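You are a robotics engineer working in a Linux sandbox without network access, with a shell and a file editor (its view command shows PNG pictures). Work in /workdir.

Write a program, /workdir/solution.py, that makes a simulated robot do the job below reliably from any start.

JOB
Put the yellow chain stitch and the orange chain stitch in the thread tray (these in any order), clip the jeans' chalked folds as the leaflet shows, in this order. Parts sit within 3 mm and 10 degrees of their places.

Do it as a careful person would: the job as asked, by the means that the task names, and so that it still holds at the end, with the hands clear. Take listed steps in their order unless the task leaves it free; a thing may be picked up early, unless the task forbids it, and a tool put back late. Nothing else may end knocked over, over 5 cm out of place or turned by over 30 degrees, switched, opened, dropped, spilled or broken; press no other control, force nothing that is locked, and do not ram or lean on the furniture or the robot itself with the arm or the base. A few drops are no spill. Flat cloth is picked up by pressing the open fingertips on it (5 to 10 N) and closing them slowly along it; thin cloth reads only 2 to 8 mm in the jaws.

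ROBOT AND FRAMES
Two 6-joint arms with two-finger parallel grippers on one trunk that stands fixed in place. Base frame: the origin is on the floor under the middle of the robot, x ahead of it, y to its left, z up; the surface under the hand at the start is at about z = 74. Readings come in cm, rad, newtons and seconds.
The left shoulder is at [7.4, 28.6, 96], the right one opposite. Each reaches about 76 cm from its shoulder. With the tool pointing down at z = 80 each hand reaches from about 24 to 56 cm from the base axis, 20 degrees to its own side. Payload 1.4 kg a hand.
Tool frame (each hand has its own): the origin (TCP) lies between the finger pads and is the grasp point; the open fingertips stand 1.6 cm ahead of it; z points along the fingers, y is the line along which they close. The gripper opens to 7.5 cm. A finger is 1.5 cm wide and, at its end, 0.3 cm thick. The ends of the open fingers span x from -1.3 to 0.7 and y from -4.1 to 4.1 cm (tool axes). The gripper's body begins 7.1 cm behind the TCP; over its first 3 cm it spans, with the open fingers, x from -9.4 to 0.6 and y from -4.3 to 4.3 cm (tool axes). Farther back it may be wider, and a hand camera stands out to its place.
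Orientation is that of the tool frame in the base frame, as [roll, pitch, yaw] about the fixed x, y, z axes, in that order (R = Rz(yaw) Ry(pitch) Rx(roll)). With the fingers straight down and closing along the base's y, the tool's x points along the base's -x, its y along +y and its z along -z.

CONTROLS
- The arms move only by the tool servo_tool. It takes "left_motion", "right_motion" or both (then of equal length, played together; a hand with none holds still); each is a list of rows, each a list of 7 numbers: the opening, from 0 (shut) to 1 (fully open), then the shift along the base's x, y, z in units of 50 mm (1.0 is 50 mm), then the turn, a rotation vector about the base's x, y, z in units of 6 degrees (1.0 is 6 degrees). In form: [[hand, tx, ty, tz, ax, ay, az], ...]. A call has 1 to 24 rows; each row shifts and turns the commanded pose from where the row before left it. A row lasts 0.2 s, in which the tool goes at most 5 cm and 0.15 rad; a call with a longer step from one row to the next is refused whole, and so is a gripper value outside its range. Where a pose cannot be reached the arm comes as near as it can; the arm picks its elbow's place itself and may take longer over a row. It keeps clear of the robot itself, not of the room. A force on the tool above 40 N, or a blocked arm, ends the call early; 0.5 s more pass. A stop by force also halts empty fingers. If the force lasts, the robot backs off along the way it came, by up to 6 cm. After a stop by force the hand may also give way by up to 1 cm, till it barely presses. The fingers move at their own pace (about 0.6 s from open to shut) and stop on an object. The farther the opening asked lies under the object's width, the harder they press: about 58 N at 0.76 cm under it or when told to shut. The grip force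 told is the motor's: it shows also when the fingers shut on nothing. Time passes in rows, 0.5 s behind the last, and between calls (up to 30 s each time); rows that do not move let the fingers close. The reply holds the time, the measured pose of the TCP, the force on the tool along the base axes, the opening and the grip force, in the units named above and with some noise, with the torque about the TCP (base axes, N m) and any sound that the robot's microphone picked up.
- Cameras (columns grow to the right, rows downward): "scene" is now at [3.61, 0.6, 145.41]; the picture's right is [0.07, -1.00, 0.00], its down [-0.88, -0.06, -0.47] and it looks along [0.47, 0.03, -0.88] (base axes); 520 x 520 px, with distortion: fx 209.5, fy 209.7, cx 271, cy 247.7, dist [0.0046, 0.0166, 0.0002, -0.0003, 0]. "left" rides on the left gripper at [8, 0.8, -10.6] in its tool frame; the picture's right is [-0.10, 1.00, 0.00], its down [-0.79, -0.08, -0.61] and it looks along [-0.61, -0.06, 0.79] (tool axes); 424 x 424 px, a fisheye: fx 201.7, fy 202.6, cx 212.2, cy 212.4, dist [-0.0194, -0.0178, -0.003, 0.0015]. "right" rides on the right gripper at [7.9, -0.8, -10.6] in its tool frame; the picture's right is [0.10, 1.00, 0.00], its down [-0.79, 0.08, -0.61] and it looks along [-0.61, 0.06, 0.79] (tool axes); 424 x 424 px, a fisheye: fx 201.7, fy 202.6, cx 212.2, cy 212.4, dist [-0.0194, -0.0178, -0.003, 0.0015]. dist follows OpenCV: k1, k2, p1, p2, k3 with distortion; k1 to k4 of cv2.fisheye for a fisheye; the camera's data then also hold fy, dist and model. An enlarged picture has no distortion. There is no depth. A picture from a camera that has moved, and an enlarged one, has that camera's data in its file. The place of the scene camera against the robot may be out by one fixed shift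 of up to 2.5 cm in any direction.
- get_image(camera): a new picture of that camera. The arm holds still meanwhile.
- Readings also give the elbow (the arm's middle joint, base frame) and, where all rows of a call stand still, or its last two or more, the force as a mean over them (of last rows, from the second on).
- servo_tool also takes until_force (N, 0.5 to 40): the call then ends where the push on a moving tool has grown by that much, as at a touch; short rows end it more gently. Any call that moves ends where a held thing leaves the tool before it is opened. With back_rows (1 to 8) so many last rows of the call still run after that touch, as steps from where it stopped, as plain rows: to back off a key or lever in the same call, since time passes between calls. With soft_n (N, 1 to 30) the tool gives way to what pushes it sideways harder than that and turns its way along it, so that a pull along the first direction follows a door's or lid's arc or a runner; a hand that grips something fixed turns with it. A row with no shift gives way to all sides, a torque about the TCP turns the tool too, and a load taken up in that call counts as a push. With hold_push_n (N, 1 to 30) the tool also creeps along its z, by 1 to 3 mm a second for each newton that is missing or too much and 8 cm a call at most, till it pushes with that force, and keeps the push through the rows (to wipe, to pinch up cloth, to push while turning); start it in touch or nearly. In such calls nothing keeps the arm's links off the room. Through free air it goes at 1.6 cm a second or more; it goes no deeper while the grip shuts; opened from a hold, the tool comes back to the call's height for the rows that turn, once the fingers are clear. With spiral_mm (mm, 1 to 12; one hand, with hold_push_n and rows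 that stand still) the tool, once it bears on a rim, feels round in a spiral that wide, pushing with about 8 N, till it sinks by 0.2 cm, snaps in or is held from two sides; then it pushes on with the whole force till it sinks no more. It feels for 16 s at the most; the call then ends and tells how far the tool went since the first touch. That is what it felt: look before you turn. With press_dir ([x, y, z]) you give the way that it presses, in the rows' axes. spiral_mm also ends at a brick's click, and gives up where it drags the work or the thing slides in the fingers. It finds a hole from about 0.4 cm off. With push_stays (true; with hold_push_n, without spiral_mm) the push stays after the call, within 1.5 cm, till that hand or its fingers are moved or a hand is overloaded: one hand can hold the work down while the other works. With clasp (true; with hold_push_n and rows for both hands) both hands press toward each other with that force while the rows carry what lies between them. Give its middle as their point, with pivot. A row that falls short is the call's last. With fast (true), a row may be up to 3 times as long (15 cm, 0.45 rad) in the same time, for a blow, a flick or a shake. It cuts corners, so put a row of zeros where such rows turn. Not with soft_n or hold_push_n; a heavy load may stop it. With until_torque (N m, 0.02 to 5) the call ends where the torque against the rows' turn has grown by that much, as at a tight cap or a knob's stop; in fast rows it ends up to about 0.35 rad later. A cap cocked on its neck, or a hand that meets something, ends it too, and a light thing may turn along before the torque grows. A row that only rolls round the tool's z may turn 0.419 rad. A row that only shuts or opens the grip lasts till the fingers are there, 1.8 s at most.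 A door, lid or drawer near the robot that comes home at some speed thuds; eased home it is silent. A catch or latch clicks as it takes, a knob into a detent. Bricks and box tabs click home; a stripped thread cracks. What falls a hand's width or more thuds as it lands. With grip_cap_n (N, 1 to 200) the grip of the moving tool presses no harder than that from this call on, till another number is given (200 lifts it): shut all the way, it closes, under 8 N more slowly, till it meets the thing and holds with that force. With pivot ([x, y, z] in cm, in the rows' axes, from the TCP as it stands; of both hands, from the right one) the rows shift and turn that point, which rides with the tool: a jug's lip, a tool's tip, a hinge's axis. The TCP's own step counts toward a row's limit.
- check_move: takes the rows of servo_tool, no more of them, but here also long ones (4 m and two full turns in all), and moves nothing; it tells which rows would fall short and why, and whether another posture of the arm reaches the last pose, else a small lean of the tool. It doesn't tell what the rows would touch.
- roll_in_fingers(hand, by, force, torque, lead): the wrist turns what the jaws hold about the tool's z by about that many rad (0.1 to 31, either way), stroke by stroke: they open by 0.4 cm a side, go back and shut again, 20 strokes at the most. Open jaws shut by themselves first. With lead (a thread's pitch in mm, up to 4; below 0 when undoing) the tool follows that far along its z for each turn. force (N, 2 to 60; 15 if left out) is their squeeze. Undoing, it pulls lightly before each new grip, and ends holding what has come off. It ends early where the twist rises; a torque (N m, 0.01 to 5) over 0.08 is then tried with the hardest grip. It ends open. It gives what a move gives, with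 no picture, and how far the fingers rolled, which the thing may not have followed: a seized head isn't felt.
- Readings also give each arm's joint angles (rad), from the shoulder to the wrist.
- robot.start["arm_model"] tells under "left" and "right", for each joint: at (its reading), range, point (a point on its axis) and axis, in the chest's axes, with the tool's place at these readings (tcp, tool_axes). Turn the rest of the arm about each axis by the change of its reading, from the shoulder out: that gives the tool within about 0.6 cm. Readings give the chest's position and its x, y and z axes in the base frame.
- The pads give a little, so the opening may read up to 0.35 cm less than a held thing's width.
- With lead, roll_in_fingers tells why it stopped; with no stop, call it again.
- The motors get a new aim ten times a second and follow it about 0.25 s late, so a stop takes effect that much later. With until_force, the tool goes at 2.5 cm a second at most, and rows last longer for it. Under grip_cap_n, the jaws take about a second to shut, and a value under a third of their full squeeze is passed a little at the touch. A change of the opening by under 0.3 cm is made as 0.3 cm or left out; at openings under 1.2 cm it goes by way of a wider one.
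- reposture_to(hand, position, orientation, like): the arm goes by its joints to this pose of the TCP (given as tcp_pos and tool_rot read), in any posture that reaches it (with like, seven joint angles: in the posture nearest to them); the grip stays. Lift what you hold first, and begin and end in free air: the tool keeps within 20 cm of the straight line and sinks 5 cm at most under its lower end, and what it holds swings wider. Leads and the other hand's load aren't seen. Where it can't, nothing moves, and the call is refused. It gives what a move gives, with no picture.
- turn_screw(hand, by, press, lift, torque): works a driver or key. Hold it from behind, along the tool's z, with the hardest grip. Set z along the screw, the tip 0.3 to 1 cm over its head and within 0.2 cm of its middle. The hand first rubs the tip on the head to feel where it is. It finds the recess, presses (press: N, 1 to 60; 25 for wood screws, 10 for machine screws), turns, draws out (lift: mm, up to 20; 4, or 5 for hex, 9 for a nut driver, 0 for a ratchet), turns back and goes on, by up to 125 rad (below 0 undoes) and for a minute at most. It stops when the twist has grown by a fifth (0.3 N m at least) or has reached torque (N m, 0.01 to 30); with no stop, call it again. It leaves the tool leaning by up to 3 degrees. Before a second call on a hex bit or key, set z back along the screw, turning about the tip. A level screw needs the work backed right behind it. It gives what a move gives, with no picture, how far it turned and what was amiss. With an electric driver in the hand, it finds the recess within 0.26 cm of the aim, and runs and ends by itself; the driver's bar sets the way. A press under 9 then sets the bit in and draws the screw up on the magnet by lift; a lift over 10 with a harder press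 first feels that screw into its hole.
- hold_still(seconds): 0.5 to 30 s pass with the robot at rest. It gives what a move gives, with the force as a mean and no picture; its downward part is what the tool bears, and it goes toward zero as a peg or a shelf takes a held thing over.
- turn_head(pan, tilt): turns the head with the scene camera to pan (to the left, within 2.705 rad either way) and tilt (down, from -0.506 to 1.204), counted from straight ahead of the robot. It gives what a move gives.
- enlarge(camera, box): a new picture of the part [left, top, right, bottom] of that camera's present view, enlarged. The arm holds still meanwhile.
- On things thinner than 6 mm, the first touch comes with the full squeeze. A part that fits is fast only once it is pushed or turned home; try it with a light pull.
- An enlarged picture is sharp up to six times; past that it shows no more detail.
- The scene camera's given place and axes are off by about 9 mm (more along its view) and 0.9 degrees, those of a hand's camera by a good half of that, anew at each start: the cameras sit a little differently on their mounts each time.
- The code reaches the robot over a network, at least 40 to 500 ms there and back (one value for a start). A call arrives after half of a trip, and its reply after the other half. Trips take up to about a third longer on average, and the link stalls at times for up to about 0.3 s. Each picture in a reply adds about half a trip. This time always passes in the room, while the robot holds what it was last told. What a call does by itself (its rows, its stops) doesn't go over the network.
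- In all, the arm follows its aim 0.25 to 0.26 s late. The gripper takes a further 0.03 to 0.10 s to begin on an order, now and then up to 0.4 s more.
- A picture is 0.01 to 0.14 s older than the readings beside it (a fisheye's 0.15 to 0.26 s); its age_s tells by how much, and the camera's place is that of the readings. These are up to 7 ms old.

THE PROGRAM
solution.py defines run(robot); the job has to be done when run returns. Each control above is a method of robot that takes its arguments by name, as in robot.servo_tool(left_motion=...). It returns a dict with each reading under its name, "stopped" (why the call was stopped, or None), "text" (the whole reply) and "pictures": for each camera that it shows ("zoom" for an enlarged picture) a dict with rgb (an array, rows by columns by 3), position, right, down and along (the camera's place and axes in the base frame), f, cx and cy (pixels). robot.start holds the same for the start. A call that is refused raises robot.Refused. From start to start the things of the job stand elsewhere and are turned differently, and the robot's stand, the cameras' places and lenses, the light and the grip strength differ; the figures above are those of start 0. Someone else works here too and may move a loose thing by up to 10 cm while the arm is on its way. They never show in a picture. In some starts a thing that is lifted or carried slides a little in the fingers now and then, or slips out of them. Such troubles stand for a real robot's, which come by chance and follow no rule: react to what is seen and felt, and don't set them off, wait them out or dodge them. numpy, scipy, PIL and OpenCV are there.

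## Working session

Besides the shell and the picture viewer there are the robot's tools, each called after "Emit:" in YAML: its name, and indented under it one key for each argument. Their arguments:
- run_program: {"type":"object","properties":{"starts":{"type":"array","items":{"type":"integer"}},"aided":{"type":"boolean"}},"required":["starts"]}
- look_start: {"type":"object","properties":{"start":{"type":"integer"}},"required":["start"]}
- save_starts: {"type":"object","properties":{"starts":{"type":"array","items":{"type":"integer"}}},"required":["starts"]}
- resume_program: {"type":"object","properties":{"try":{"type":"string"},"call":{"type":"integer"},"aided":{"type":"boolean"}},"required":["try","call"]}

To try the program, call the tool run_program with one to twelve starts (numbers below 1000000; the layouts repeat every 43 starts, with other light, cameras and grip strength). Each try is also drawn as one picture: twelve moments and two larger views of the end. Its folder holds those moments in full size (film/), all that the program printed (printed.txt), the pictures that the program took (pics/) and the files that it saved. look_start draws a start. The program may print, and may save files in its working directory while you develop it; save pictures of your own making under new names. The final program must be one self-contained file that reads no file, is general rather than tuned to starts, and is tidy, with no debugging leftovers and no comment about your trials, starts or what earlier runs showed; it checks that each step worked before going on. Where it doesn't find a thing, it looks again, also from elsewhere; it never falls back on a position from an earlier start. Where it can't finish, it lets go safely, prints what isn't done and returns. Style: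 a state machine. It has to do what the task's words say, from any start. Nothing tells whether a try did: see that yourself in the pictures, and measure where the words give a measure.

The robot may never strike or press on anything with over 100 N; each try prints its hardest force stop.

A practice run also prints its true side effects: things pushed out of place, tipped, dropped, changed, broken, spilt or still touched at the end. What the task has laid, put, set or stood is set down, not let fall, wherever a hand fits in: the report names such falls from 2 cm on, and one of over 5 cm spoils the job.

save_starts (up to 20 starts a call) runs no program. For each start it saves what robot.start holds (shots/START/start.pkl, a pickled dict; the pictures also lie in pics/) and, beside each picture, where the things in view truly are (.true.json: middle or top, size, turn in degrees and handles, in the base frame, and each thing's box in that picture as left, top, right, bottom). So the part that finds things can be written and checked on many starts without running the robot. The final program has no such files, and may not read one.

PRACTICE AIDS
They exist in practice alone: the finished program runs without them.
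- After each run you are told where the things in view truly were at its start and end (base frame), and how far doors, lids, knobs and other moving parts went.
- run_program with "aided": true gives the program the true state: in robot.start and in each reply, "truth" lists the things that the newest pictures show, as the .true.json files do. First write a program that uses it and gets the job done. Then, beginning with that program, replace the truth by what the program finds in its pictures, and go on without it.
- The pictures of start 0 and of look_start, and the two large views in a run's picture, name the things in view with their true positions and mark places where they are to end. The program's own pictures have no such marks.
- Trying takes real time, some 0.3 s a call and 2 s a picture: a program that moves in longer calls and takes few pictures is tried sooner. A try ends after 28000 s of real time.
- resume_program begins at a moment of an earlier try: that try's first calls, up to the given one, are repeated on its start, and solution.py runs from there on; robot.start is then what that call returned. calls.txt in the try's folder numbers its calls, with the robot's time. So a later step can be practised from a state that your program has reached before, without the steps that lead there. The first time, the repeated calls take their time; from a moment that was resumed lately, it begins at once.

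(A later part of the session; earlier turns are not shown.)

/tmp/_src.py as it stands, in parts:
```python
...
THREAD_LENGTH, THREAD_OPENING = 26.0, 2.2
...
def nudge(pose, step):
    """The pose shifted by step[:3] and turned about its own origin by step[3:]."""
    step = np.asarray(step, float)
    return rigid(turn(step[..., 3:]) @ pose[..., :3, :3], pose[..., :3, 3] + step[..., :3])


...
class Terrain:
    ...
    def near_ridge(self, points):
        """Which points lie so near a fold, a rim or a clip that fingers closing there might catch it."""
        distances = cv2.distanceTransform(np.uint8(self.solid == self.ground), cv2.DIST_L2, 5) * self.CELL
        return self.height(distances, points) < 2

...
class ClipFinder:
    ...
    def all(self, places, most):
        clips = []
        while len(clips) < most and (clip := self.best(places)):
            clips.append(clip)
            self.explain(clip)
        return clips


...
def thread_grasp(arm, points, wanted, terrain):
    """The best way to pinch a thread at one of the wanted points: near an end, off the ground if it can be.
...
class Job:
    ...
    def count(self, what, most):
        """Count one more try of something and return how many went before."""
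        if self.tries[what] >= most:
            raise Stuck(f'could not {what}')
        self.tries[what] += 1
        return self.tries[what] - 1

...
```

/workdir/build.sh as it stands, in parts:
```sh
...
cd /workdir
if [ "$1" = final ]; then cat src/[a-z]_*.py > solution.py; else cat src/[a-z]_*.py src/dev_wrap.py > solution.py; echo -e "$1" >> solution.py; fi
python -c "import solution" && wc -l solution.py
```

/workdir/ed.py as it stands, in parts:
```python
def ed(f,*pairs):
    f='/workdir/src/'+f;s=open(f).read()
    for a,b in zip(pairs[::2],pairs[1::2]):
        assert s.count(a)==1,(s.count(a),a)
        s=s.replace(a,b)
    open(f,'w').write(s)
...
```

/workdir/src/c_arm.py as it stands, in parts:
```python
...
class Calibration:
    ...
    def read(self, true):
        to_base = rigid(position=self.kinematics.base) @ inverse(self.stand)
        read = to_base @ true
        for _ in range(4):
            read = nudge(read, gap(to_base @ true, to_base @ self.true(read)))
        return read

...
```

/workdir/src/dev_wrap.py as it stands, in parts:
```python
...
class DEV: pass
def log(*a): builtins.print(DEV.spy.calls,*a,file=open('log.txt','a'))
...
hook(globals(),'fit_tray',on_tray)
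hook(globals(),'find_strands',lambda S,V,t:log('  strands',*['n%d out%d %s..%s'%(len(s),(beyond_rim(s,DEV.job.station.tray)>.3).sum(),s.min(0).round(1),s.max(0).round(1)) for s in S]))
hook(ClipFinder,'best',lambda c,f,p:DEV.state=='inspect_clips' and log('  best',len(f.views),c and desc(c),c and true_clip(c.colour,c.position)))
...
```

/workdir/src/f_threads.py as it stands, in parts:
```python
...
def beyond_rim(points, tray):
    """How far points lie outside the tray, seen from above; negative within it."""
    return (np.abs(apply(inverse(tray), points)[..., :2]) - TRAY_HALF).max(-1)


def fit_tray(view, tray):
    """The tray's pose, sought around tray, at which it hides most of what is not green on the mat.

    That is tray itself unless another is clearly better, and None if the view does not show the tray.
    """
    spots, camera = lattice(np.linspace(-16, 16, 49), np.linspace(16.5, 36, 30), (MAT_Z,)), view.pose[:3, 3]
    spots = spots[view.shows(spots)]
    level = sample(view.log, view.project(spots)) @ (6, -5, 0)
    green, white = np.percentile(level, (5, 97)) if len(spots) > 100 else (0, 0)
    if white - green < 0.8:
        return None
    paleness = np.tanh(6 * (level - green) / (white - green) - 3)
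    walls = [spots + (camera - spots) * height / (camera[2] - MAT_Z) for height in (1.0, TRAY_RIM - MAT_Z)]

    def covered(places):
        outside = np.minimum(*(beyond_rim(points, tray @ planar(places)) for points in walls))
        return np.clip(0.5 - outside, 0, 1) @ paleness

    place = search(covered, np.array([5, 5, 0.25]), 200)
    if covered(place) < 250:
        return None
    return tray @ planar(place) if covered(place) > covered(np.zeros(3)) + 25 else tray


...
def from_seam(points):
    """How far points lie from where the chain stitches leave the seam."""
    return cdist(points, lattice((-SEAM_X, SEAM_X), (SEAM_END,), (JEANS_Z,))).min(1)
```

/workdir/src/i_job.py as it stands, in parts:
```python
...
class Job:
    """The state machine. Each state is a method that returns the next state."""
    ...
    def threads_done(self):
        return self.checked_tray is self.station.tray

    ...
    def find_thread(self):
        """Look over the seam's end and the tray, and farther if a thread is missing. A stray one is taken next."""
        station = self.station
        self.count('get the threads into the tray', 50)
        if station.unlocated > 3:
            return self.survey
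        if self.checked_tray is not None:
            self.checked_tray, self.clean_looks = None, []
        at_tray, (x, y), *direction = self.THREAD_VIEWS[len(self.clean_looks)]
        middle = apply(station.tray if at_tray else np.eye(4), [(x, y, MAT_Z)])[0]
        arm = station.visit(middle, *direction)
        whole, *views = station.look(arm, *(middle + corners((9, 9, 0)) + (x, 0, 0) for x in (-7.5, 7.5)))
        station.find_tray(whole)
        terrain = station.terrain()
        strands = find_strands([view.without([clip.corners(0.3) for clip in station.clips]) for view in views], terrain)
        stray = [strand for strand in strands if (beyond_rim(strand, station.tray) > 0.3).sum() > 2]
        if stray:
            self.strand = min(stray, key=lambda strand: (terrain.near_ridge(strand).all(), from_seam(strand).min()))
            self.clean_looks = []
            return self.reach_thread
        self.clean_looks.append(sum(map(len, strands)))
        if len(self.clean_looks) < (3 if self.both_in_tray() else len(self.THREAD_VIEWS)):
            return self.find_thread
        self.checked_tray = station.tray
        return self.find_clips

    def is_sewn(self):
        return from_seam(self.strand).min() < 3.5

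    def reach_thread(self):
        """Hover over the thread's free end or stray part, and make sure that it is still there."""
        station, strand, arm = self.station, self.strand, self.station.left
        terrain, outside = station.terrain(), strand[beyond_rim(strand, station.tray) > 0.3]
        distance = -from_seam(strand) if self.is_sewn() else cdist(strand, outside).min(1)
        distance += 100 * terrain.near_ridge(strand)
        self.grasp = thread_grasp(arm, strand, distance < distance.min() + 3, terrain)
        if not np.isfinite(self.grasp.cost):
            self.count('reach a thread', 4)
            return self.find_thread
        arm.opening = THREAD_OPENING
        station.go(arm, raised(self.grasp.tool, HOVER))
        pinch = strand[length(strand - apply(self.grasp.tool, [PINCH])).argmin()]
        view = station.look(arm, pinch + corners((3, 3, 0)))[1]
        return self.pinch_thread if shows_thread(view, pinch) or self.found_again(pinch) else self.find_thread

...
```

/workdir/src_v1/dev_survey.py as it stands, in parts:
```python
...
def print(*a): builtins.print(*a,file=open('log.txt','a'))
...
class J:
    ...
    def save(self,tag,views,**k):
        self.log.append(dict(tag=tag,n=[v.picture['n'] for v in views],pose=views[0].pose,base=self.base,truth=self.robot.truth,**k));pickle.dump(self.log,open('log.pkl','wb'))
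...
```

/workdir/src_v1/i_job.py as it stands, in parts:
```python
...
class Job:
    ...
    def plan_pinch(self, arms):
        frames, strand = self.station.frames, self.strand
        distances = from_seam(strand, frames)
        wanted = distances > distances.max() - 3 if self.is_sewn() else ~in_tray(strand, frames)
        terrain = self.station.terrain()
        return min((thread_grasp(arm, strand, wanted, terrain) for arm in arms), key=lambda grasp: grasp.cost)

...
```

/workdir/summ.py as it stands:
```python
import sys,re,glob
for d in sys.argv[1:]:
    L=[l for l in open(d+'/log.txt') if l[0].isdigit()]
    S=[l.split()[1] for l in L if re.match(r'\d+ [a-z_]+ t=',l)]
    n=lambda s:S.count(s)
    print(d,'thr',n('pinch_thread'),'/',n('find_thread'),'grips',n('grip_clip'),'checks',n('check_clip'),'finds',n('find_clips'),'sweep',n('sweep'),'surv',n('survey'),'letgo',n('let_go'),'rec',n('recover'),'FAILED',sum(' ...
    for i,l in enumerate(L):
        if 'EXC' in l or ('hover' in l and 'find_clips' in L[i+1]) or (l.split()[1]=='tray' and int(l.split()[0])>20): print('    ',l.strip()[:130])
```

```bash
cd /workdir && python summ.py runs/034_start* | cut -c1-200; grep -v shift runs/034_start181/log.txt | cut -c1-220 | sed -n 20,140p
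```

```text
runs/034_start174 thr 2 / 5 grips 9 checks 9 finds 2 sweep 0 surv 1 letgo 0 rec 0 FAILED 3 trays 0 490 END t=791 cpu 65
runs/034_start176 thr 2 / 5 grips 10 checks 10 finds 2 sweep 0 surv 1 letgo 0 rec 0 FAILED 2 trays 2 537 END t=788 cpu 87
runs/034_start177 thr 2 / 5 grips 10 checks 10 finds 2 sweep 0 surv 1 letgo 0 rec 0 FAILED 1 trays 2 534 END t=887 cpu 58
runs/034_start179 thr 2 / 5 grips 11 checks 11 finds 2 sweep 0 surv 1 letgo 0 rec 0 FAILED 4 trays 2 571 END t=916 cpu 96
runs/034_start181 thr 2 / 12 grips 0 checks 0 finds 0 sweep 0 surv 1 letgo 0 rec 0 FAILED 1 trays 2 154 END t=229 cpu 18
     152   EXC Stuck('could not reach a thread')
runs/034_start184 thr 2 / 5 grips 10 checks 10 finds 2 sweep 0 surv 1 letgo 0 rec 0 FAILED 0 trays 2 537 END t=940 cpu 74
runs/034_start186 thr 2 / 5 grips 14 checks 14 finds 3 sweep 0 surv 1 letgo 0 rec 0 FAILED 0 trays 0 701 END t=988 cpu 145
runs/034_start189 thr 2 / 5 grips 10 checks 9 finds 4 sweep 0 surv 1 letgo 1 rec 1 FAILED 3 trays 2 516 END t=735 cpu 76
     302   EXC Blocked('stopped in row 5 (right hand): the held thing left the tool; the commanded pose is now the measured one')
     471   hover green [-15.78 -32.09  76.7 ] S58/0 m0.45
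runs/034_start193 thr 2 / 5 grips 11 checks 11 finds 2 sweep 0 surv 1 letgo 0 rec 0 FAILED 0 trays 2 570 END t=906 cpu 87
runs/034_start196 thr 2 / 5 grips 9 checks 9 finds 2 sweep 0 surv 1 letgo 0 rec 0 FAILED 0 trays 0 506 END t=729 cpu 55
runs/034_start199 thr 2 / 5 grips 9 checks 9 finds 2 sweep 0 surv 1 letgo 0 rec 0 FAILED 0 trays 2 477 END t=743 cpu 57
runs/034_start201 thr 2 / 5 grips 10 checks 10 finds 2 sweep 0 surv 1 letgo 0 rec 0 FAILED 1 trays 2 521 END t=776 cpu 61
64   look left pics [30, 31] OK pred [ 0.09 -0.01  0.13  0.12 -0.05 -0.12] tries 1
64   grasp left [-3.09 16.28 77.18] h-87 t30 w 0.0 room 2.2 cost -3.6 cpu 0.3
64 pinch_thread t=87
67   grip 0 -> 0.0 [-3.12 16.22 77.01] h-87 t30
67 pull_thread t=92
69 lift_thread t=99
74   look left pics [32] OK pred [-0.1  -0.05 -0.07 -0.17  0.08 -0.06] tries 1
74 lay_thread t=115
77   grip 3.2 -> 3.2 [-8.56 30.88 77.87] h-0 t6
78 find_thread t=129
83   look left pics [33, 34, 35] OK pred [-0.05  0.08 -0.06  0.08 -0.01  0.23] tries 1
83   strands n57 out57 [ 1.  11.3 75.2]..[ 3.4 16.5 78.4]
83 reach_thread t=135
87   look left pics [36, 37] OK pred [-0.13 -0.04  0.04  0.04 -0.07 -0.2 ] tries 1
87   grasp left [ 3.01 16.28 77.2 ] h-87 t30 w 0.0 room 2.2 cost -3.0 cpu 0.3
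87 pinch_thread t=139
89   grip 0 -> 0.0 [ 2.95 16.29 77.26] h-87 t30
89 pull_thread t=143
91 lift_thread t=151
95   look left pics [38] OK pred [-0.04 -0.02 -0.03 -0.1  -0.01 -0.05] tries 1
95 lay_thread t=161
98   grip 3.2 -> 3.2 [-8.33 29.74 78.01] h-0 t6
99 find_thread t=175
104   look left pics [39, 40, 41] OK pred [ 0.01  0.08 -0.05 -0.01 -0.01  0.16] tries 1
104   strands n35 out0 [-9.9 28.5 75.4]..[-5.1 30.3 75.4] n35 out0 [ 1.  28.6 75.4]..[ 6.2 29.7 75.4]
104 find_thread t=181
110   look left pics [42, 43, 44] OK pred [ 0.04 -0.19 -0.06 -0.27 -0.03 -0.16] tries 1
110   strands n70 out0 [-11.   31.3  75.4]..[-6.5 36.2 77.1] n30 out30 [-10.7  37.6  74.1]..[-5.4 38.1 74.6] n176 out0 [-9.7 28.5 75.4]..[ 9.4 36.2 77.1]
110 reach_thread t=186
110   grasp left [-9.97 37.89 75.65] h147 t-0 w 0.0 room 2.2 cost inf cpu 0.0
110 find_thread t=186
115   look left pics [45, 46, 47] OK pred [-0.02  0.16  0.03  0.19 -0.02  0.16] tries 1
115   strands n37 out0 [-9.9 28.5 75.4]..[-5.  30.4 75.4] n39 out0 [ 0.9 28.6 75.4]..[ 6.7 29.8 75.4]
115 find_thread t=191
120   look left pics [48, 49, 50] OK pred [ 0.03 -0.2  -0.06 -0.3  -0.05 -0.14] tries 1
120   strands n71 out0 [-11.   31.3  75.4]..[-6.5 36.2 77.1] n30 out30 [-10.7  37.6  74.1]..[-5.4 38.1 74.6] n168 out0 [-9.7 28.5 75.4]..[ 9.4 36.2 77.1]
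120 reach_thread t=195
120   grasp left [-9.72 37.91 75.65] h146 t-0 w 0.0 room 2.2 cost inf cpu 0.0
120 find_thread t=195
126   look left pics [51, 52, 53] OK pred [-0.02  0.14  0.05  0.23 -0.    0.16] tries 1
126   strands n37 out0 [-9.8 28.5 75.4]..[-5.  30.4 75.4] n34 out0 [ 1.  28.6 75.4]..[ 6.2 29.7 75.4]
126 find_thread t=200
131   look left pics [54, 55, 56] OK pred [ 0.02 -0.19 -0.06 -0.35 -0.1  -0.22] tries 1
131   strands n72 out0 [-10.9  31.3  75.4]..[-6.5 36.2 77.1] n24 out24 [-10.7  37.6  74.1]..[-6.3 38.1 74.6] n174 out0 [-9.7 28.5 75.4]..[ 9.4 36.2 77.1]
131 reach_thread t=204
131   grasp left [-9.96 37.89 75.65] h147 t-0 w 0.0 room 2.2 cost inf cpu 0.0
131 find_thread t=204
137   look left pics [57, 58, 59] OK pred [-0.05  0.14 -0.    0.3   0.04  0.2 ] tries 1
137   strands n36 out0 [-9.9 28.5 75.4]..[-5.1 30.3 75.4] n35 out0 [ 0.8 28.6 75.4]..[ 6.2 29.8 75.4]
137 find_thread t=209
142   look left pics [60, 61, 62] OK pred [ 0.04 -0.16 -0.02 -0.35 -0.03 -0.15] tries 1
142   strands n71 out0 [-11.   31.3  75.4]..[-6.5 36.2 77.1] n30 out30 [-10.7  37.6  74.1]..[-5.4 38.1 74.6] n169 out0 [-9.7 28.5 75.4]..[ 9.4 36.1 77.1]
142 reach_thread t=213
142   grasp left [-9.91 37.89 75.65] h146 t-0 w 0.0 room 2.2 cost inf cpu 0.0
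142 find_thread t=213
147   look left pics [63, 64, 65] OK pred [-0.04  0.11  0.01  0.26 -0.05  0.24] tries 1
147   strands n38 out0 [-9.9 28.5 75.4]..[-5.1 30.2 75.4] n37 out0 [ 1.  28.6 75.4]..[ 6.2 29.7 75.4]
147 find_thread t=217
152   look left pics [66, 67, 68] OK pred [ 0.02 -0.16 -0.05 -0.32 -0.04 -0.12] tries 1
152   strands n72 out0 [-11.   31.3  75.4]..[-6.5 36.2 77.1] n30 out30 [-10.7  37.6  74.1]..[-5.3 38.  74.6] n172 out0 [-9.7 28.5 75.4]..[ 9.4 36.2 77.1]
152 reach_thread t=221
152   EXC Stuck('could not reach a thread')
152 give_up t=221
154 END t=229 cpu 18
```

View /workdir/runs/034_start181/film.png

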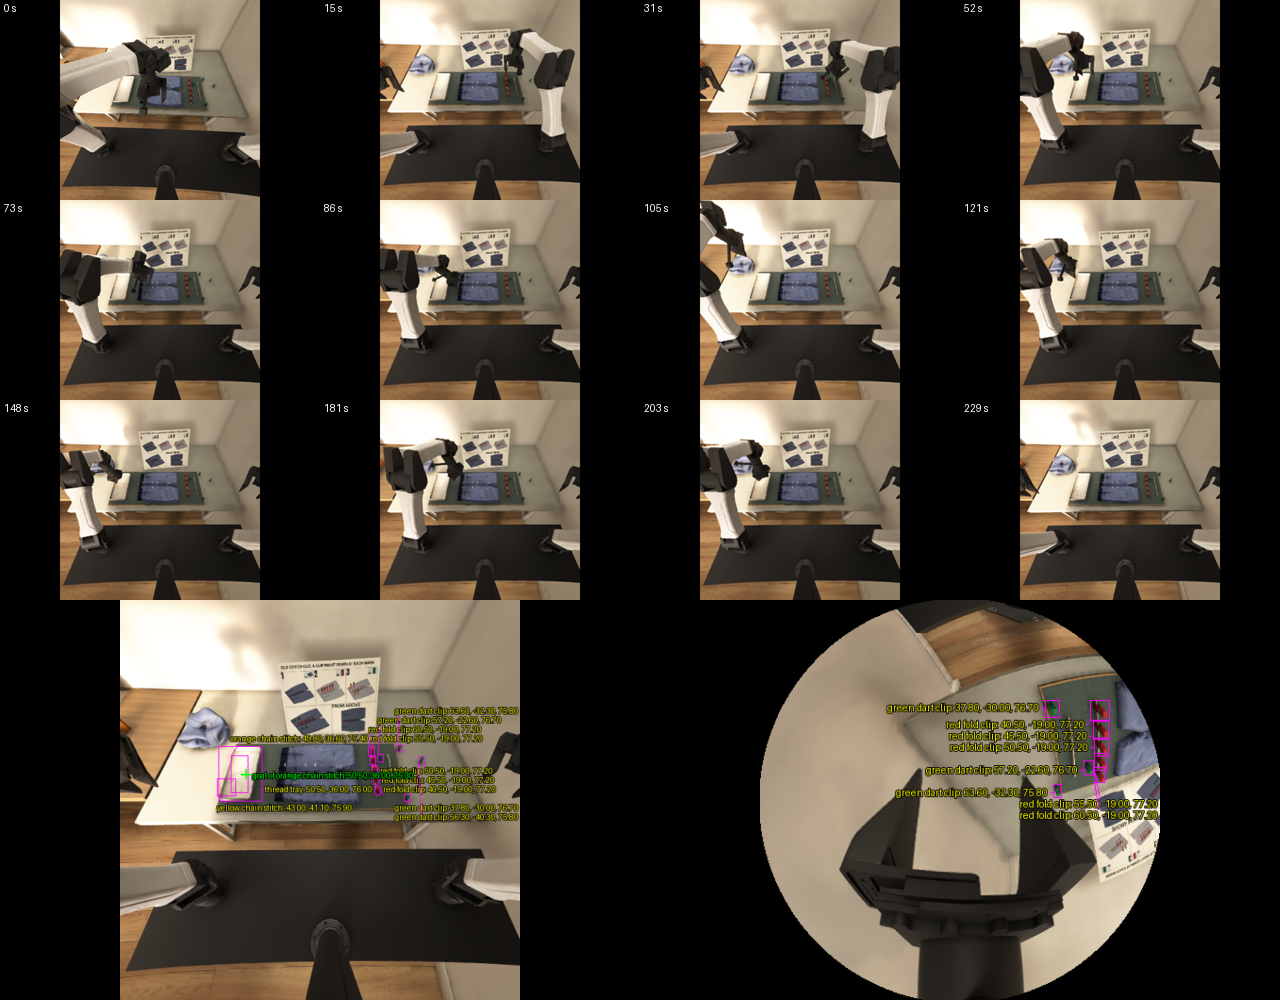

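```bash
cd /workdir && ls runs/034_start181/pics | sed -n 55,100p | tr '\n' ' '; python - <<'E'
from PIL import Image
import glob
fs=[glob.glob('runs/034_start181/pics/%03d_*.png'%n)[0] for n in (32,38,42,43,44,39)]
print(fs)
ims=[Image.open(f).convert('RGB').resize((560,560)) for f in fs]
M=Image.new('RGB',(1680,1120))
for i,im in enumerate(ims): M.paste(im,((i%3)*560,(i//3)*560))
M.save('m1.png')
E
grep -v shift runs/034_start181/log.txt | cut -c1-220 | sed -n 1,20p
```

```text
061_zoom.json 061_zoom.png 065_left.json 065_left.png 066_zoom.json 066_zoom.png 069_left.json 069_left.png 070_zoom.json 070_zoom.png 071_zoom.json 071_zoom.png 075_left.json 075_left.png 076_zoom.json 076_zoom.png 090_left.json 090_left.png 099_left.json 099_left.png 100_zoom.json 100_zoom.png 101_zoom.json 101_zoom.png 105_left.json 105_left.png 106_zoom.json 106_zoom.png 116_left.json 116_left.png 125_left.json 125_left.png 126_zoom.json 126_zoom.png 127_zoom.json 127_zoom.png 131_left.json 131_left.png 132_zoom.json 132_zoom.png 133_zoom.json 133_zoom.png 136_left.json 136_left.png 137_zoom.json 137_zoom.png 0 cwd /workdir/runs/034_start181
0 survey t=0
8   tray [ 1.31 31.58 -1.93]
8   overview [2, 3, 4]
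8   tray [-0.2  29.97 -0.34]
8   board True tries 1 None scene at [-46.97  -5.52 142.28]
13   look right pics [5, 6] OK pred [ 3.6  -0.38 -0.41 -2.03  1.09 -2.19] tries 1
19   look right pics [8, 9] OK pred [ 0.76  0.94 -0.02  0.1   1.09  0.22] tries 4
26   look right pics [11, 12] OK pred [ 0.08 -0.   -0.05 -0.1  -0.56  0.12] tries 1
30   look right pics [13, 14] OK pred [-0.18 -0.39 -0.13  0.15  0.32 -0.1 ] tries 1
36   look left pics [15, 16] OK pred [-0.85  0.05  0.46 -2.03 -5.12  1.77] tries 1
41   look left pics [18, 19] FAILED pred [0. 0. 0. 0. 0. 0.] tries 6
47   look left pics [21, 22] OK pred [-0.35 -0.85 -0.01 -0.29  0.35 -0.04] tries 2
51   look left pics [23, 24] OK pred [ 0.15  0.12 -0.04  0.43 -0.22  0.19] tries 1
55   look left pics [25, 26] OK pred [-0.1  -0.06 -0.07  0.01 -0.12 -0.09] tries 1
55 find_thread t=80
60   look left pics [27, 28, 29] OK pred [-0.01 -0.06 -0.07 -0.17  0.04  0.08] tries 1
60   strands n61 out61 [-3.4 11.3 75.2]..[-1.  16.5 78.4] n55 out55 [ 1.  11.3 75.2]..[ 3.4 16.5 78.4]
60 reach_thread t=83
64   look left pics [30, 31] OK pred [ 0.09 -0.01  0.13  0.12 -0.05 -0.12] tries 1Traceback (most recent call last):
  File "<stdin>", line 3, in <module>
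IndexError: list index out of range
```

View /workdir/m1.png

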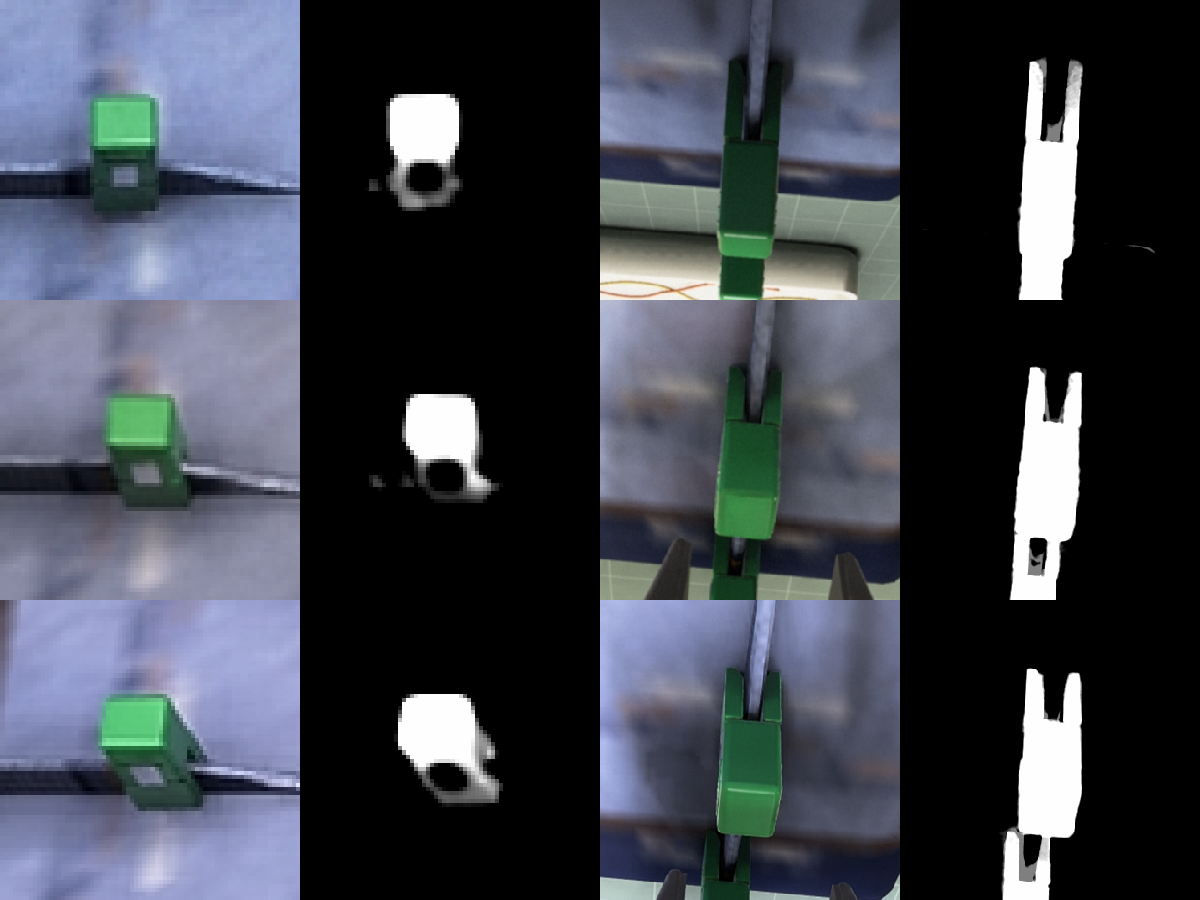

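```bash
cd /workdir && ls runs/034_start181/pics/*.png | xargs -n1 basename | tr '\n' ' '; python - <<'E'
from PIL import Image
import glob
P=sorted(glob.glob('runs/034_start181/pics/*.png'))
print(len(P))
E
sed -n 60,112p runs/034_start181/calls.txt | cut -c1-150
```

```text
000_left.png 000_right.png 000_scene.png 005_scene.png 006_zoom.png 007_zoom.png 008_zoom.png 009_zoom.png 014_right.png 015_zoom.png 016_zoom.png 021_right.png 022_zoom.png 023_zoom.png 029_right.png 030_zoom.png 034_right.png 035_zoom.png 042_left.png 043_zoom.png 044_zoom.png 048_left.png 049_zoom.png 050_zoom.png 055_left.png 056_zoom.png 060_left.png 061_zoom.png 065_left.png 066_zoom.png 069_left.png 070_zoom.png 071_zoom.png 075_left.png 076_zoom.png 090_left.png 099_left.png 100_zoom.png 101_zoom.png 105_left.png 106_zoom.png 116_left.png 125_left.png 126_zoom.png 127_zoom.png 131_left.png 132_zoom.png 133_zoom.png 136_left.png 137_zoom.png 139_zoom.png 142_left.png 143_zoom.png 144_zoom.png 148_left.png 149_zoom.png 150_zoom.png 154_left.png 155_zoom.png 156_zoom.png 160_left.png 161_zoom.png 162_zoom.png 165_left.png 166_zoom.png 167_zoom.png 171_left.png 172_zoom.png 173_zoom.png 176_left.png 177_zoom.png 178_zoom.png 72
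60 83.2 s enlarge
61 85.8 s servo_tool
62 86.9 s hold_still
63 87.0 s get_image
64 87.1 s enlarge
65 89.3 s servo_tool
66 90.3 s servo_tool
67 91.5 s servo_tool
68 96.8 s servo_tool
69 99.2 s servo_tool
70 104.5 s servo_tool
71 109.1 s hold_still
72 113.7 s hold_still
73 114.8 s hold_still
74 114.8 s get_image
75 120.6 s servo_tool
76 125.6 s servo_tool
77 126.8 s servo_tool
78 129.0 s servo_tool
79 134.1 s servo_tool
80 135.1 s hold_still
81 135.2 s get_image
82 135.3 s enlarge
83 135.4 s enlarge
84 138.1 s servo_tool
85 139.2 s hold_still
86 139.3 s get_image
87 139.4 s enlarge
88 141.6 s servo_tool
89 142.8 s servo_tool
90 148.4 s servo_tool
91 150.6 s servo_tool
92 155.6 s servo_tool
93 160.2 s hold_still
94 161.2 s hold_still
95 161.3 s get_image
96 167.1 s servo_tool
97 171.9 s servo_tool
98 173.1 s servo_tool
99 175.1 s servo_tool
100 180.2 s servo_tool
101 181.3 s hold_still
102 181.3 s get_image
103 181.5 s enlarge
104 181.6 s enlarge
105 184.3 s servo_tool
106 185.4 s hold_still
107 186.5 s hold_still
108 186.5 s get_image
109 186.7 s enlarge
110 186.8 s enlarge
111 189.5 s servo_tool
112 190.6 s hold_still
```

```bash
cd /workdir && python - <<'E'
from PIL import Image
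import glob
fs=[glob.glob('runs/034_start181/pics/%03d_*.png'%n)[0] for n in (90,99,116,131,132,133)]
ims=[Image.open(f).convert('RGB').resize((560,560)) for f in fs]
M=Image.new('RGB',(1680,1120))
for i,im in enumerate(ims): M.paste(im,((i%3)*560,(i//3)*560))
M.save('m1.png')
E
```

```text
(no output)
```

View /workdir/m1.png

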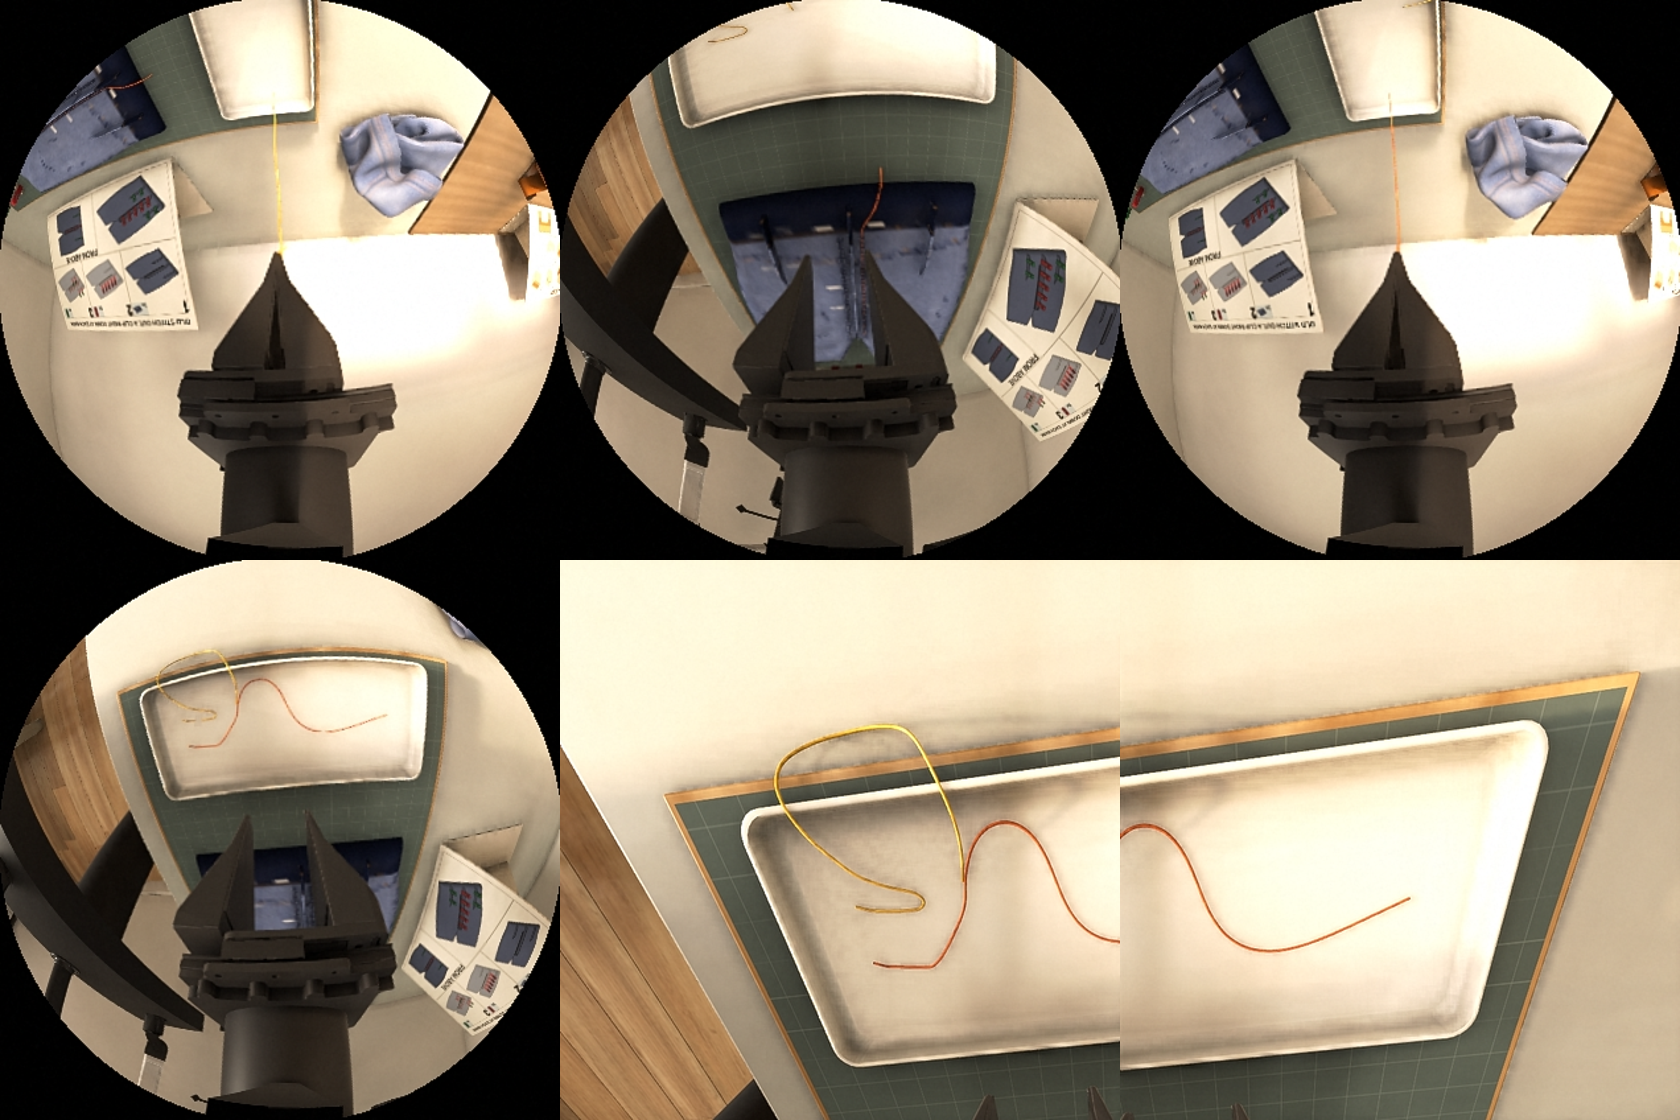

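```bash
cd /workdir && python - <<'E'
import glob,re
for d in sorted(glob.glob('runs/0[12][0-9]_*')+glob.glob('runs/03*')):
    try: L=open(d+'/log.txt').read().split('\n')
    except: continue
    S=[l.split()[1] for l in L if re.match(r'\d+ [a-z_]+ t=',l)]
    print(d[5:]+':%d/%d'%(S.count('lay_thread'),S.count('find_thread')),end=' ')
E
echo; cat /tmp/thr.py; cat src/f_threads.py | sed -n 50,99p
```

```text
015_start10:0/0 015_start2:0/0 015_start43:0/0 015_start5:0/0 015_start8:0/0 016_start0:5/7 017_start0:0/41 018_start0:2/5 019_start1:2/5 019_start2:2/5 019_start3:2/5 019_start6:2/5 020_start2:0/0 021_start6:0/0 022_start1:2/5 022_start2:2/5 022_start3:2/5 022_start6:2/5 023_start3:2/5 023_start43:2/5 023_start44:2/5 023_start45:2/5 023_start47:2/5 023_start48:2/5 023_start49:2/5 023_start50:2/5 023_start51:2/5 023_start52:2/5 023_start53:2/5 023_start54:2/5 024_start12:2/5 024_start13:2/5 024_start14:2/5 024_start15:2/5 024_start16:2/5 024_start17:2/5 024_start43:2/5 024_start44:2/5 024_start52:2/5 024_start54:2/5 025_start12:2/5 025_start17:2/5 026_start12:2/5 026_start55:2/5 026_start56:2/5 026_start57:2/5 026_start58:2/5 026_start59:2/5 026_start60:2/5 026_start98:2/5 027_start43:2/5 027_start44:2/5 027_start45:2/5 027_start46:2/5 027_start47:2/5 027_start48:2/5 027_start49:2/5 027_start50:2/5 028_start86:4/11 028_start87:3/6 028_start88:3/6 028_start89:5/8 028_start90:3/26 028_start91:4/7 028_start92:5/9 028_start93:5/26 029_start86:4/11 029_start87:6/13 029_start88:7/13 029_start89:6/14 029_start90:3/9 029_start91:5/14 029_start92:5/12 029_start93:3/9 030_start18:0/0 030_start19:0/0 030_start20:0/0 030_start21:0/0 030_start22:0/0 030_start23:0/0 030_start24:0/0 030_start25:0/0 030_start26:0/0 030_start27:0/0 030_start28:0/0 030_start29:0/0 031_start61:2/5 031_start62:2/5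 031_start63:2/5 031_start64:2/5 031_start65:2/5 031_start66:2/5 031_start67:2/5 031_start68:2/5 031_start69:2/5 031_start70:2/5 031_start71:2/5 031_start72:2/5 033_start104:2/5 033_start105:2/5 033_start106:2/5 033_start108:2/5 033_start114:2/5 033_start130:2/5 033_start135:2/5 033_start61:2/5 033_start62:2/5 033_start66:2/5 034_start174:2/5 034_start176:2/5 034_start177:2/5 034_start179:2/5 034_start181:2/12 034_start184:2/5 034_start186:2/5 034_start189:2/5 034_start193:2/5 034_start196:2/5 034_start199:2/5 034_start201:2/5 
DEV.stop=lambda j,n:j.tries['get the threads into the tray']>25 or DEV.spy.calls>700 or len(j.placed)>=2 and not j.loose('red')[3:] and not DEV.pending and not any(c.position[1]>-22 for c in j.loose('red'))
DEV.verbose=False
def setup(job):
    rng=np.random.default_rng(int(abs(sum(DEV.spy.start['left_tcp_pos'])+sum(DEV.spy.start['right_tcp_pos']))*1000))
    DEV.rng=rng;DEV.pending={'tray','clip','crotch','t1','t2'}
    DEV.when={'t1':('pull_thread',rng.uniform(.3,1)),'t2':('lift_thread',rng.uniform(.2,1))};log('plan',DEV.when)
DEV.setup=setup
_play=Arm.play
def play(arm,c,**k):
    j=DEV.job
    for key,(state,share) in DEV.when.items():
        if key in DEV.pending and DEV.state==state and len(c)>8 and j.holding=='thread' and (key=='t1' or j.tries['lay the threads']>2):
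            DEV.pending.discard(key)
            n=max(2,int(len(c)*share));_play(arm,list(c[:n])+[c[n-1]])
            log('  DROP thread at',arm.pose()[:3,3])
            arm.opening=2.5;_play(arm,[arm.command]*8);arm.opening=0;_play(arm,[arm.command]*4);arm.rest()
            raise Blocked('injected')
    return _play(arm,c,**k)
Arm.play=play
def after_pinch(r,j):
    if 'tray' in DEV.pending:
        DEV.pending.discard('tray');j.station.tray=j.station.tray@planar(DEV.rng.uniform(-1,1,3)*(7,3,.2)+(0,3,0));log('  FAKE tray',j.station.tray[:3,3])
hook(Job,'pull_thread',after_pinch)
def after_choose(r,j):
    if 'clip' in DEV.pending and j.grasp and j.clip:
        DEV.pending.discard('clip');d=planar((DEV.rng.choice([-2.5,2.5,1.2]),DEV.rng.uniform(-3,0),0));j.clip.pose=d@j.clip.pose;j.grasp=j.grasp._replace(tool=d@j.grasp.tool);log('  FAKE clip',j.clip.position)
hook(Job,'choose_clip',after_choose)
_carry=Job.carry_clip
def carry_clip(j):
    if 'crotch' in DEV.pending:
        DEV.pending.discard('crotch');arm=j.grasp.arm;T=arm.pose();T[:3,3]=(DEV.rng.uniform(1.5,3),DEV.rng.uniform(-18,-14),84.5)
        j.station.go(arm,T,j.load());log('  DROP at',(arm.pose()@j.held)[:3,3])
        arm.grip(2.5);arm.rest();arm.grip(0);raise Blocked('injected')
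    return _carry(j)
Job.carry_clip=carry_clip
if int(abs(0))==0: pass
_both=Job.both_in_tray
Job.both_in_tray=lambda j:_both(j) and len(j.clean_looks)>=6

def thread_pixels(view, scale):
    """The pixels on thin yellow or orange lines in an enlarged view of about scale pixels a cm."""
    red, _, blue = np.moveaxis(np.log(cv2.GaussianBlur(view.rgb, (0, 0), 0.8) + 12), -1, 0)
    kernel = cv2.getStructuringElement(cv2.MORPH_ELLIPSE, (2 * int(0.2 * scale) + 5,) * 2)
    warmth = cv2.morphologyEx(red - blue, cv2.MORPH_TOPHAT, kernel)
    inside = cv2.erode(view.clear, kernel, borderValue=0) > 0
    for rim in ring(rectangle(*np.add(MAT_HALF, 0.4))):                     # the board's rim is such a line too
        band = along([rim], MAT_Z - 0.4, 2)[0][:, None] + corners((0.6, 0.6, 0.5))
        inside &= view.footprint(band.reshape(-1, 3)) == 0
    return np.argwhere((warmth > 0.2) & (warmth > 0.6 * cv2.dilate(warmth, kernel)) & inside)[:, ::-1]


def shows_thread(view, point):
    scale = view.pixels_per_cm(point)
    return (length(thread_pixels(view, scale) - view.project([point])) < 0.7 * scale).sum() > 0.3 * scale


def find_strands(views, terrain):
    """Points on each stretch of thread in enlarged views, taking it to lie draped over the things."""
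    drape, points = terrain.drape(), []
    for view in views:
        camera = view.pose[:3, 3]
        hits = view.hit(thread_pixels(view, view.picture['f'] / (camera[2] - MAT_Z)), terrain, drape)
        points.append(hits[camera[2] - hits[:, 2] > 0.62 * length(camera - hits)])           # not seen at a graze
    points = np.vstack(points)
    return link_up(points[~is_trimming(points)])


def is_trimming(points):
    """Which points lie on thin warm-coloured things that are no loose thread: racks and stitching."""
    x, y = np.abs(points[:, 0]), points[:, 1]
    stitched = (x < 1.6) & (y < 11.2) | ((x < 0.9) | (np.abs(x - FOLDS[1][0]) < 1.0)) & (y < 15.2)
    return stitched | (x > 21) | (y < -20)


def link_up(points, shortest=2.5):
    """The points thinned out and grouped into strands, without the specks."""
    if not len(points):
        return []
    cells = np.unique(np.round(points[:, :2] / STRAND_CELL), axis=0, return_inverse=True)[1].ravel()
    points = np.stack([np.bincount(cells, column) for column in points.T], 1) / np.bincount(cells)[:, None]
    count, labels = connected_components(cdist(points[:, :2], points[:, :2]) < 0.55)
    strands = [points[labels == k] for k in range(count)]
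    return [strand for strand in strands if length(np.ptp(strand, axis=0)) > shortest]


def from_seam(points):
    """How far points lie from where the chain stitches leave the seam."""
    return cdist(points, lattice((-SEAM_X, SEAM_X), (SEAM_END,), (JEANS_Z,))).min(1)
```

```bash
cd /workdir && python - <<'E'
import glob,re,numpy as np
R=[]
for d in sorted(glob.glob('runs/02[2-7]_*')+glob.glob('runs/03*')):
    try: L=open(d+'/log.txt').read().split('\n')
    except: continue
    best=None
    for l in L:
        if 'strands' in l:
            for m in re.finditer(r'n(\d+) out(\d+) \[(.*?)\]\.\.\[(.*?)\]',l):
                a=np.array(m[3].split(),float);b=np.array(m[4].split(),float)
                if int(m[2])==0:
                    e=max(b[1]-36,24-a[1],b[0]-13.1,-13.1-a[0])
                    if best is None or e>best[0]: best=(round(e,1),b[2],d[5:],l.split()[0],a,b)
    if best: R.append(best)
R.sort(key=lambda r:-r[0])
for r in R[:22]: print(*r)
print(len(R))
E
```

```text
0.2 77.1 034_start181 152 [-9.7 28.5 75.4] [ 9.4 36.2 77.1]
-0.5 77.1 025_start12 109 [-8.9 31.7 75.4] [-2.  35.5 77.1]
-0.6 77.1 023_start54 109 [-10.2  24.6  75.4] [-4.5 33.2 77.1]
-0.6 77.1 024_start44 120 [-9.7 24.6 75.4] [10.  33.7 77.1]
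-0.6 77.1 026_start55 117 [-10.2  24.6  75.4] [-5.5 33.6 77.1]
-0.6 77.1 026_start56 112 [-8.7 24.6 75.4] [-1.5 27.7 77.1]
-0.6 77.1 031_start66 109 [-7.2 24.6 75.4] [11.4 34.8 77.1]
-0.6 77.1 033_start62 113 [-11.2  24.6  75.4] [-9.6 27.  77.1]
-0.7 77.1 022_start3 102 [-9.9 29.1 75.4] [11.9 35.3 77.1]
-0.7 77.1 024_start12 105 [-8.7 28.3 75.4] [ 9.7 35.3 77.1]
-0.7 77.1 026_start98 101 [-9.9 25.7 75.4] [ 9.2 35.3 77.1]
-0.7 77.1 027_start48 104 [-10.   28.6  75.4] [ 9.9 35.3 77.1]
-0.7 77.1 027_start50 103 [-9.8 28.9 75.4] [10.  35.3 77.1]
-0.7 77.1 031_start65 107 [-10.4  27.6  75.4] [11.9 35.3 77.1]
-0.7 76.7 033_start108 109 [-10.4  31.3  75.4] [-4.3 35.3 76.7]
-0.7 77.1 034_start174 116 [-9.  24.7 75.4] [-1.7 30.3 77.1]
-0.7 76.7 034_start177 105 [-9.5 25.9 75.4] [10.3 35.3 76.7]
-0.8 77.1 023_start47 110 [-10.2  28.6  75.4] [ 9.9 35.2 77.1]
-0.8 77.1 023_start48 103 [-9.9 25.9 75.4] [10.2 35.2 77.1]
-0.8 77.1 023_start50 107 [-10.4  24.8  75.4] [ 9.2 31.5 77.1]
-0.8 77.1 024_start13 109 [-8.5 27.5 75.4] [10.4 35.2 77.1]
-0.8 77.1 024_start14 105 [-1.4 30.3 75.4] [ 9.6 35.2 77.1]
78
```

```bash
cd /workdir && cat ed.py && python - <<'E'
from ed import *
ed('src/f_threads.py','''def fit_tray(view, tray):''','''def astray(points, tray):
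    """Which points of a thread lie on the tray's rim or outside it."""
    return beyond_rim(points, tray) > -0.25


def fit_tray(view, tray):''')
ed('src/i_job.py','''        stray = [strand for strand in strands if (beyond_rim(strand, station.tray) > 0.3).sum() > 2]
        if stray:
            self.strand = min(stray, key=lambda strand: (terrain.near_ridge(strand).all(), from_seam(strand).min()))
            self.clean_looks = []
            return self.reach_thread
''','''        stray = [strand for strand in strands if astray(strand, station.tray).sum() > 1]
        if stray:
            self.clean_looks = []
            if self.plan_pinch(stray, terrain):
                return self.reach_thread
            self.count('reach a thread', 4)
            return self.find_thread
''')
ed('src/i_job.py','''    def reach_thread(self):
        """Hover over the thread's free end or stray part, and make sure that it is still there."""
        station, strand, arm = self.station, self.strand, self.station.left
        terrain, outside = station.terrain(), strand[beyond_rim(strand, station.tray) > 0.3]
        distance = -from_seam(strand) if self.is_sewn() else cdist(strand, outside).min(1)
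        distance += 100 * terrain.near_ridge(strand)
        self.grasp = thread_grasp(arm, strand, distance < distance.min() + 3, terrain)
        if not np.isfinite(self.grasp.cost):
            self.count('reach a thread', 4)
            return self.find_thread
        arm.opening = THREAD_OPENING
''','''    def plan_pinch(self, strands, terrain):
        """Choose a strand and a grasp near its free end or stray part, else anywhere. Tells whether there is one."""
        strands.sort(key=lambda strand: (terrain.near_ridge(strand).all(), from_seam(strand).min()))
        for strand, leeway in itertools.product(strands, (3, THREAD_LENGTH)):
            self.strand, outside = strand, strand[astray(strand, self.station.tray)]
            distance = -from_seam(strand) if self.is_sewn() else cdist(strand, outside).min(1)
            distance += 100 * terrain.near_ridge(strand)
            self.grasp = thread_grasp(self.station.left, strand, distance < distance.min() + leeway, terrain)
            if np.isfinite(self.grasp.cost):
                return True
        return False

    def reach_thread(self):
        """Hover over the thread, and make sure that it is still there."""
        station, strand, arm = self.station, self.strand, self.grasp.arm
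        arm.opening = THREAD_OPENING
''')
ed('src/dev_wrap.py',"(beyond_rim(s,DEV.job.station.tray)>.3).sum()","astray(s,DEV.job.station.tray).sum()")
E
cat > /tmp/rim.py <<'E'
DEV.stop=lambda j,n:j.tries['get the threads into the tray']>30 or DEV.spy.calls>600 or j.threads_done()
DEV.verbose=False
def setup(job):
    DEV.rng=np.random.default_rng(int(abs(sum(DEV.spy.start['left_tcp_pos'])+sum(DEV.spy.start['right_tcp_pos']))*1000))
    DEV.offs={k:np.array([[0,4.0,0],[0,3.0,0],[0,-5,0],[-4,3.5,0],[4,0,0],[0,4.5,0]][DEV.rng.integers(6)]) for k in (1,2,3)};log('offs',DEV.offs)
DEV.setup=setup
_path=Job.laying_path
def laying_path(j):
    P=_path(j);o=DEV.offs.get(j.tries['lay the threads'])
    if o is None: return P
    return [nudge(p,np.r_[o*w,0,0,0]) for p,w in zip(P,(1,1,1,.7,0,0))]
Job.laying_path=laying_path
E
./build.sh "$(cat /tmp/rim.py)"; awk 'length>120' src/[a-z]_*.py
```

```text
def ed(f,*pairs):
    f='/workdir/src/'+f;s=open(f).read()
    for a,b in zip(pairs[::2],pairs[1::2]):
        assert s.count(a)==1,(s.count(a),a)
        s=s.replace(a,b)
    open(f,'w').write(s)
def between(f,a,b,new):
    f='/workdir/src/'+f;s=open(f).read();assert s.count(a)==1,a
    i=s.index(a);j=s.index(b,i+1) if b else len(s)
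    open(f,'w').write(s[:i]+new+s[j:])
1970 solution.pyTraceback (most recent call last):
  File "<stdin>", line 2, in <module>
  File "/workdir/ed.py", line 2, in ed
    f='/workdir/src/'+f;s=open(f).read()
                          ~~~~^^^
FileNotFoundError: [Errno 2] No such file or directory: '/workdir/src/src/f_threads.py'
```

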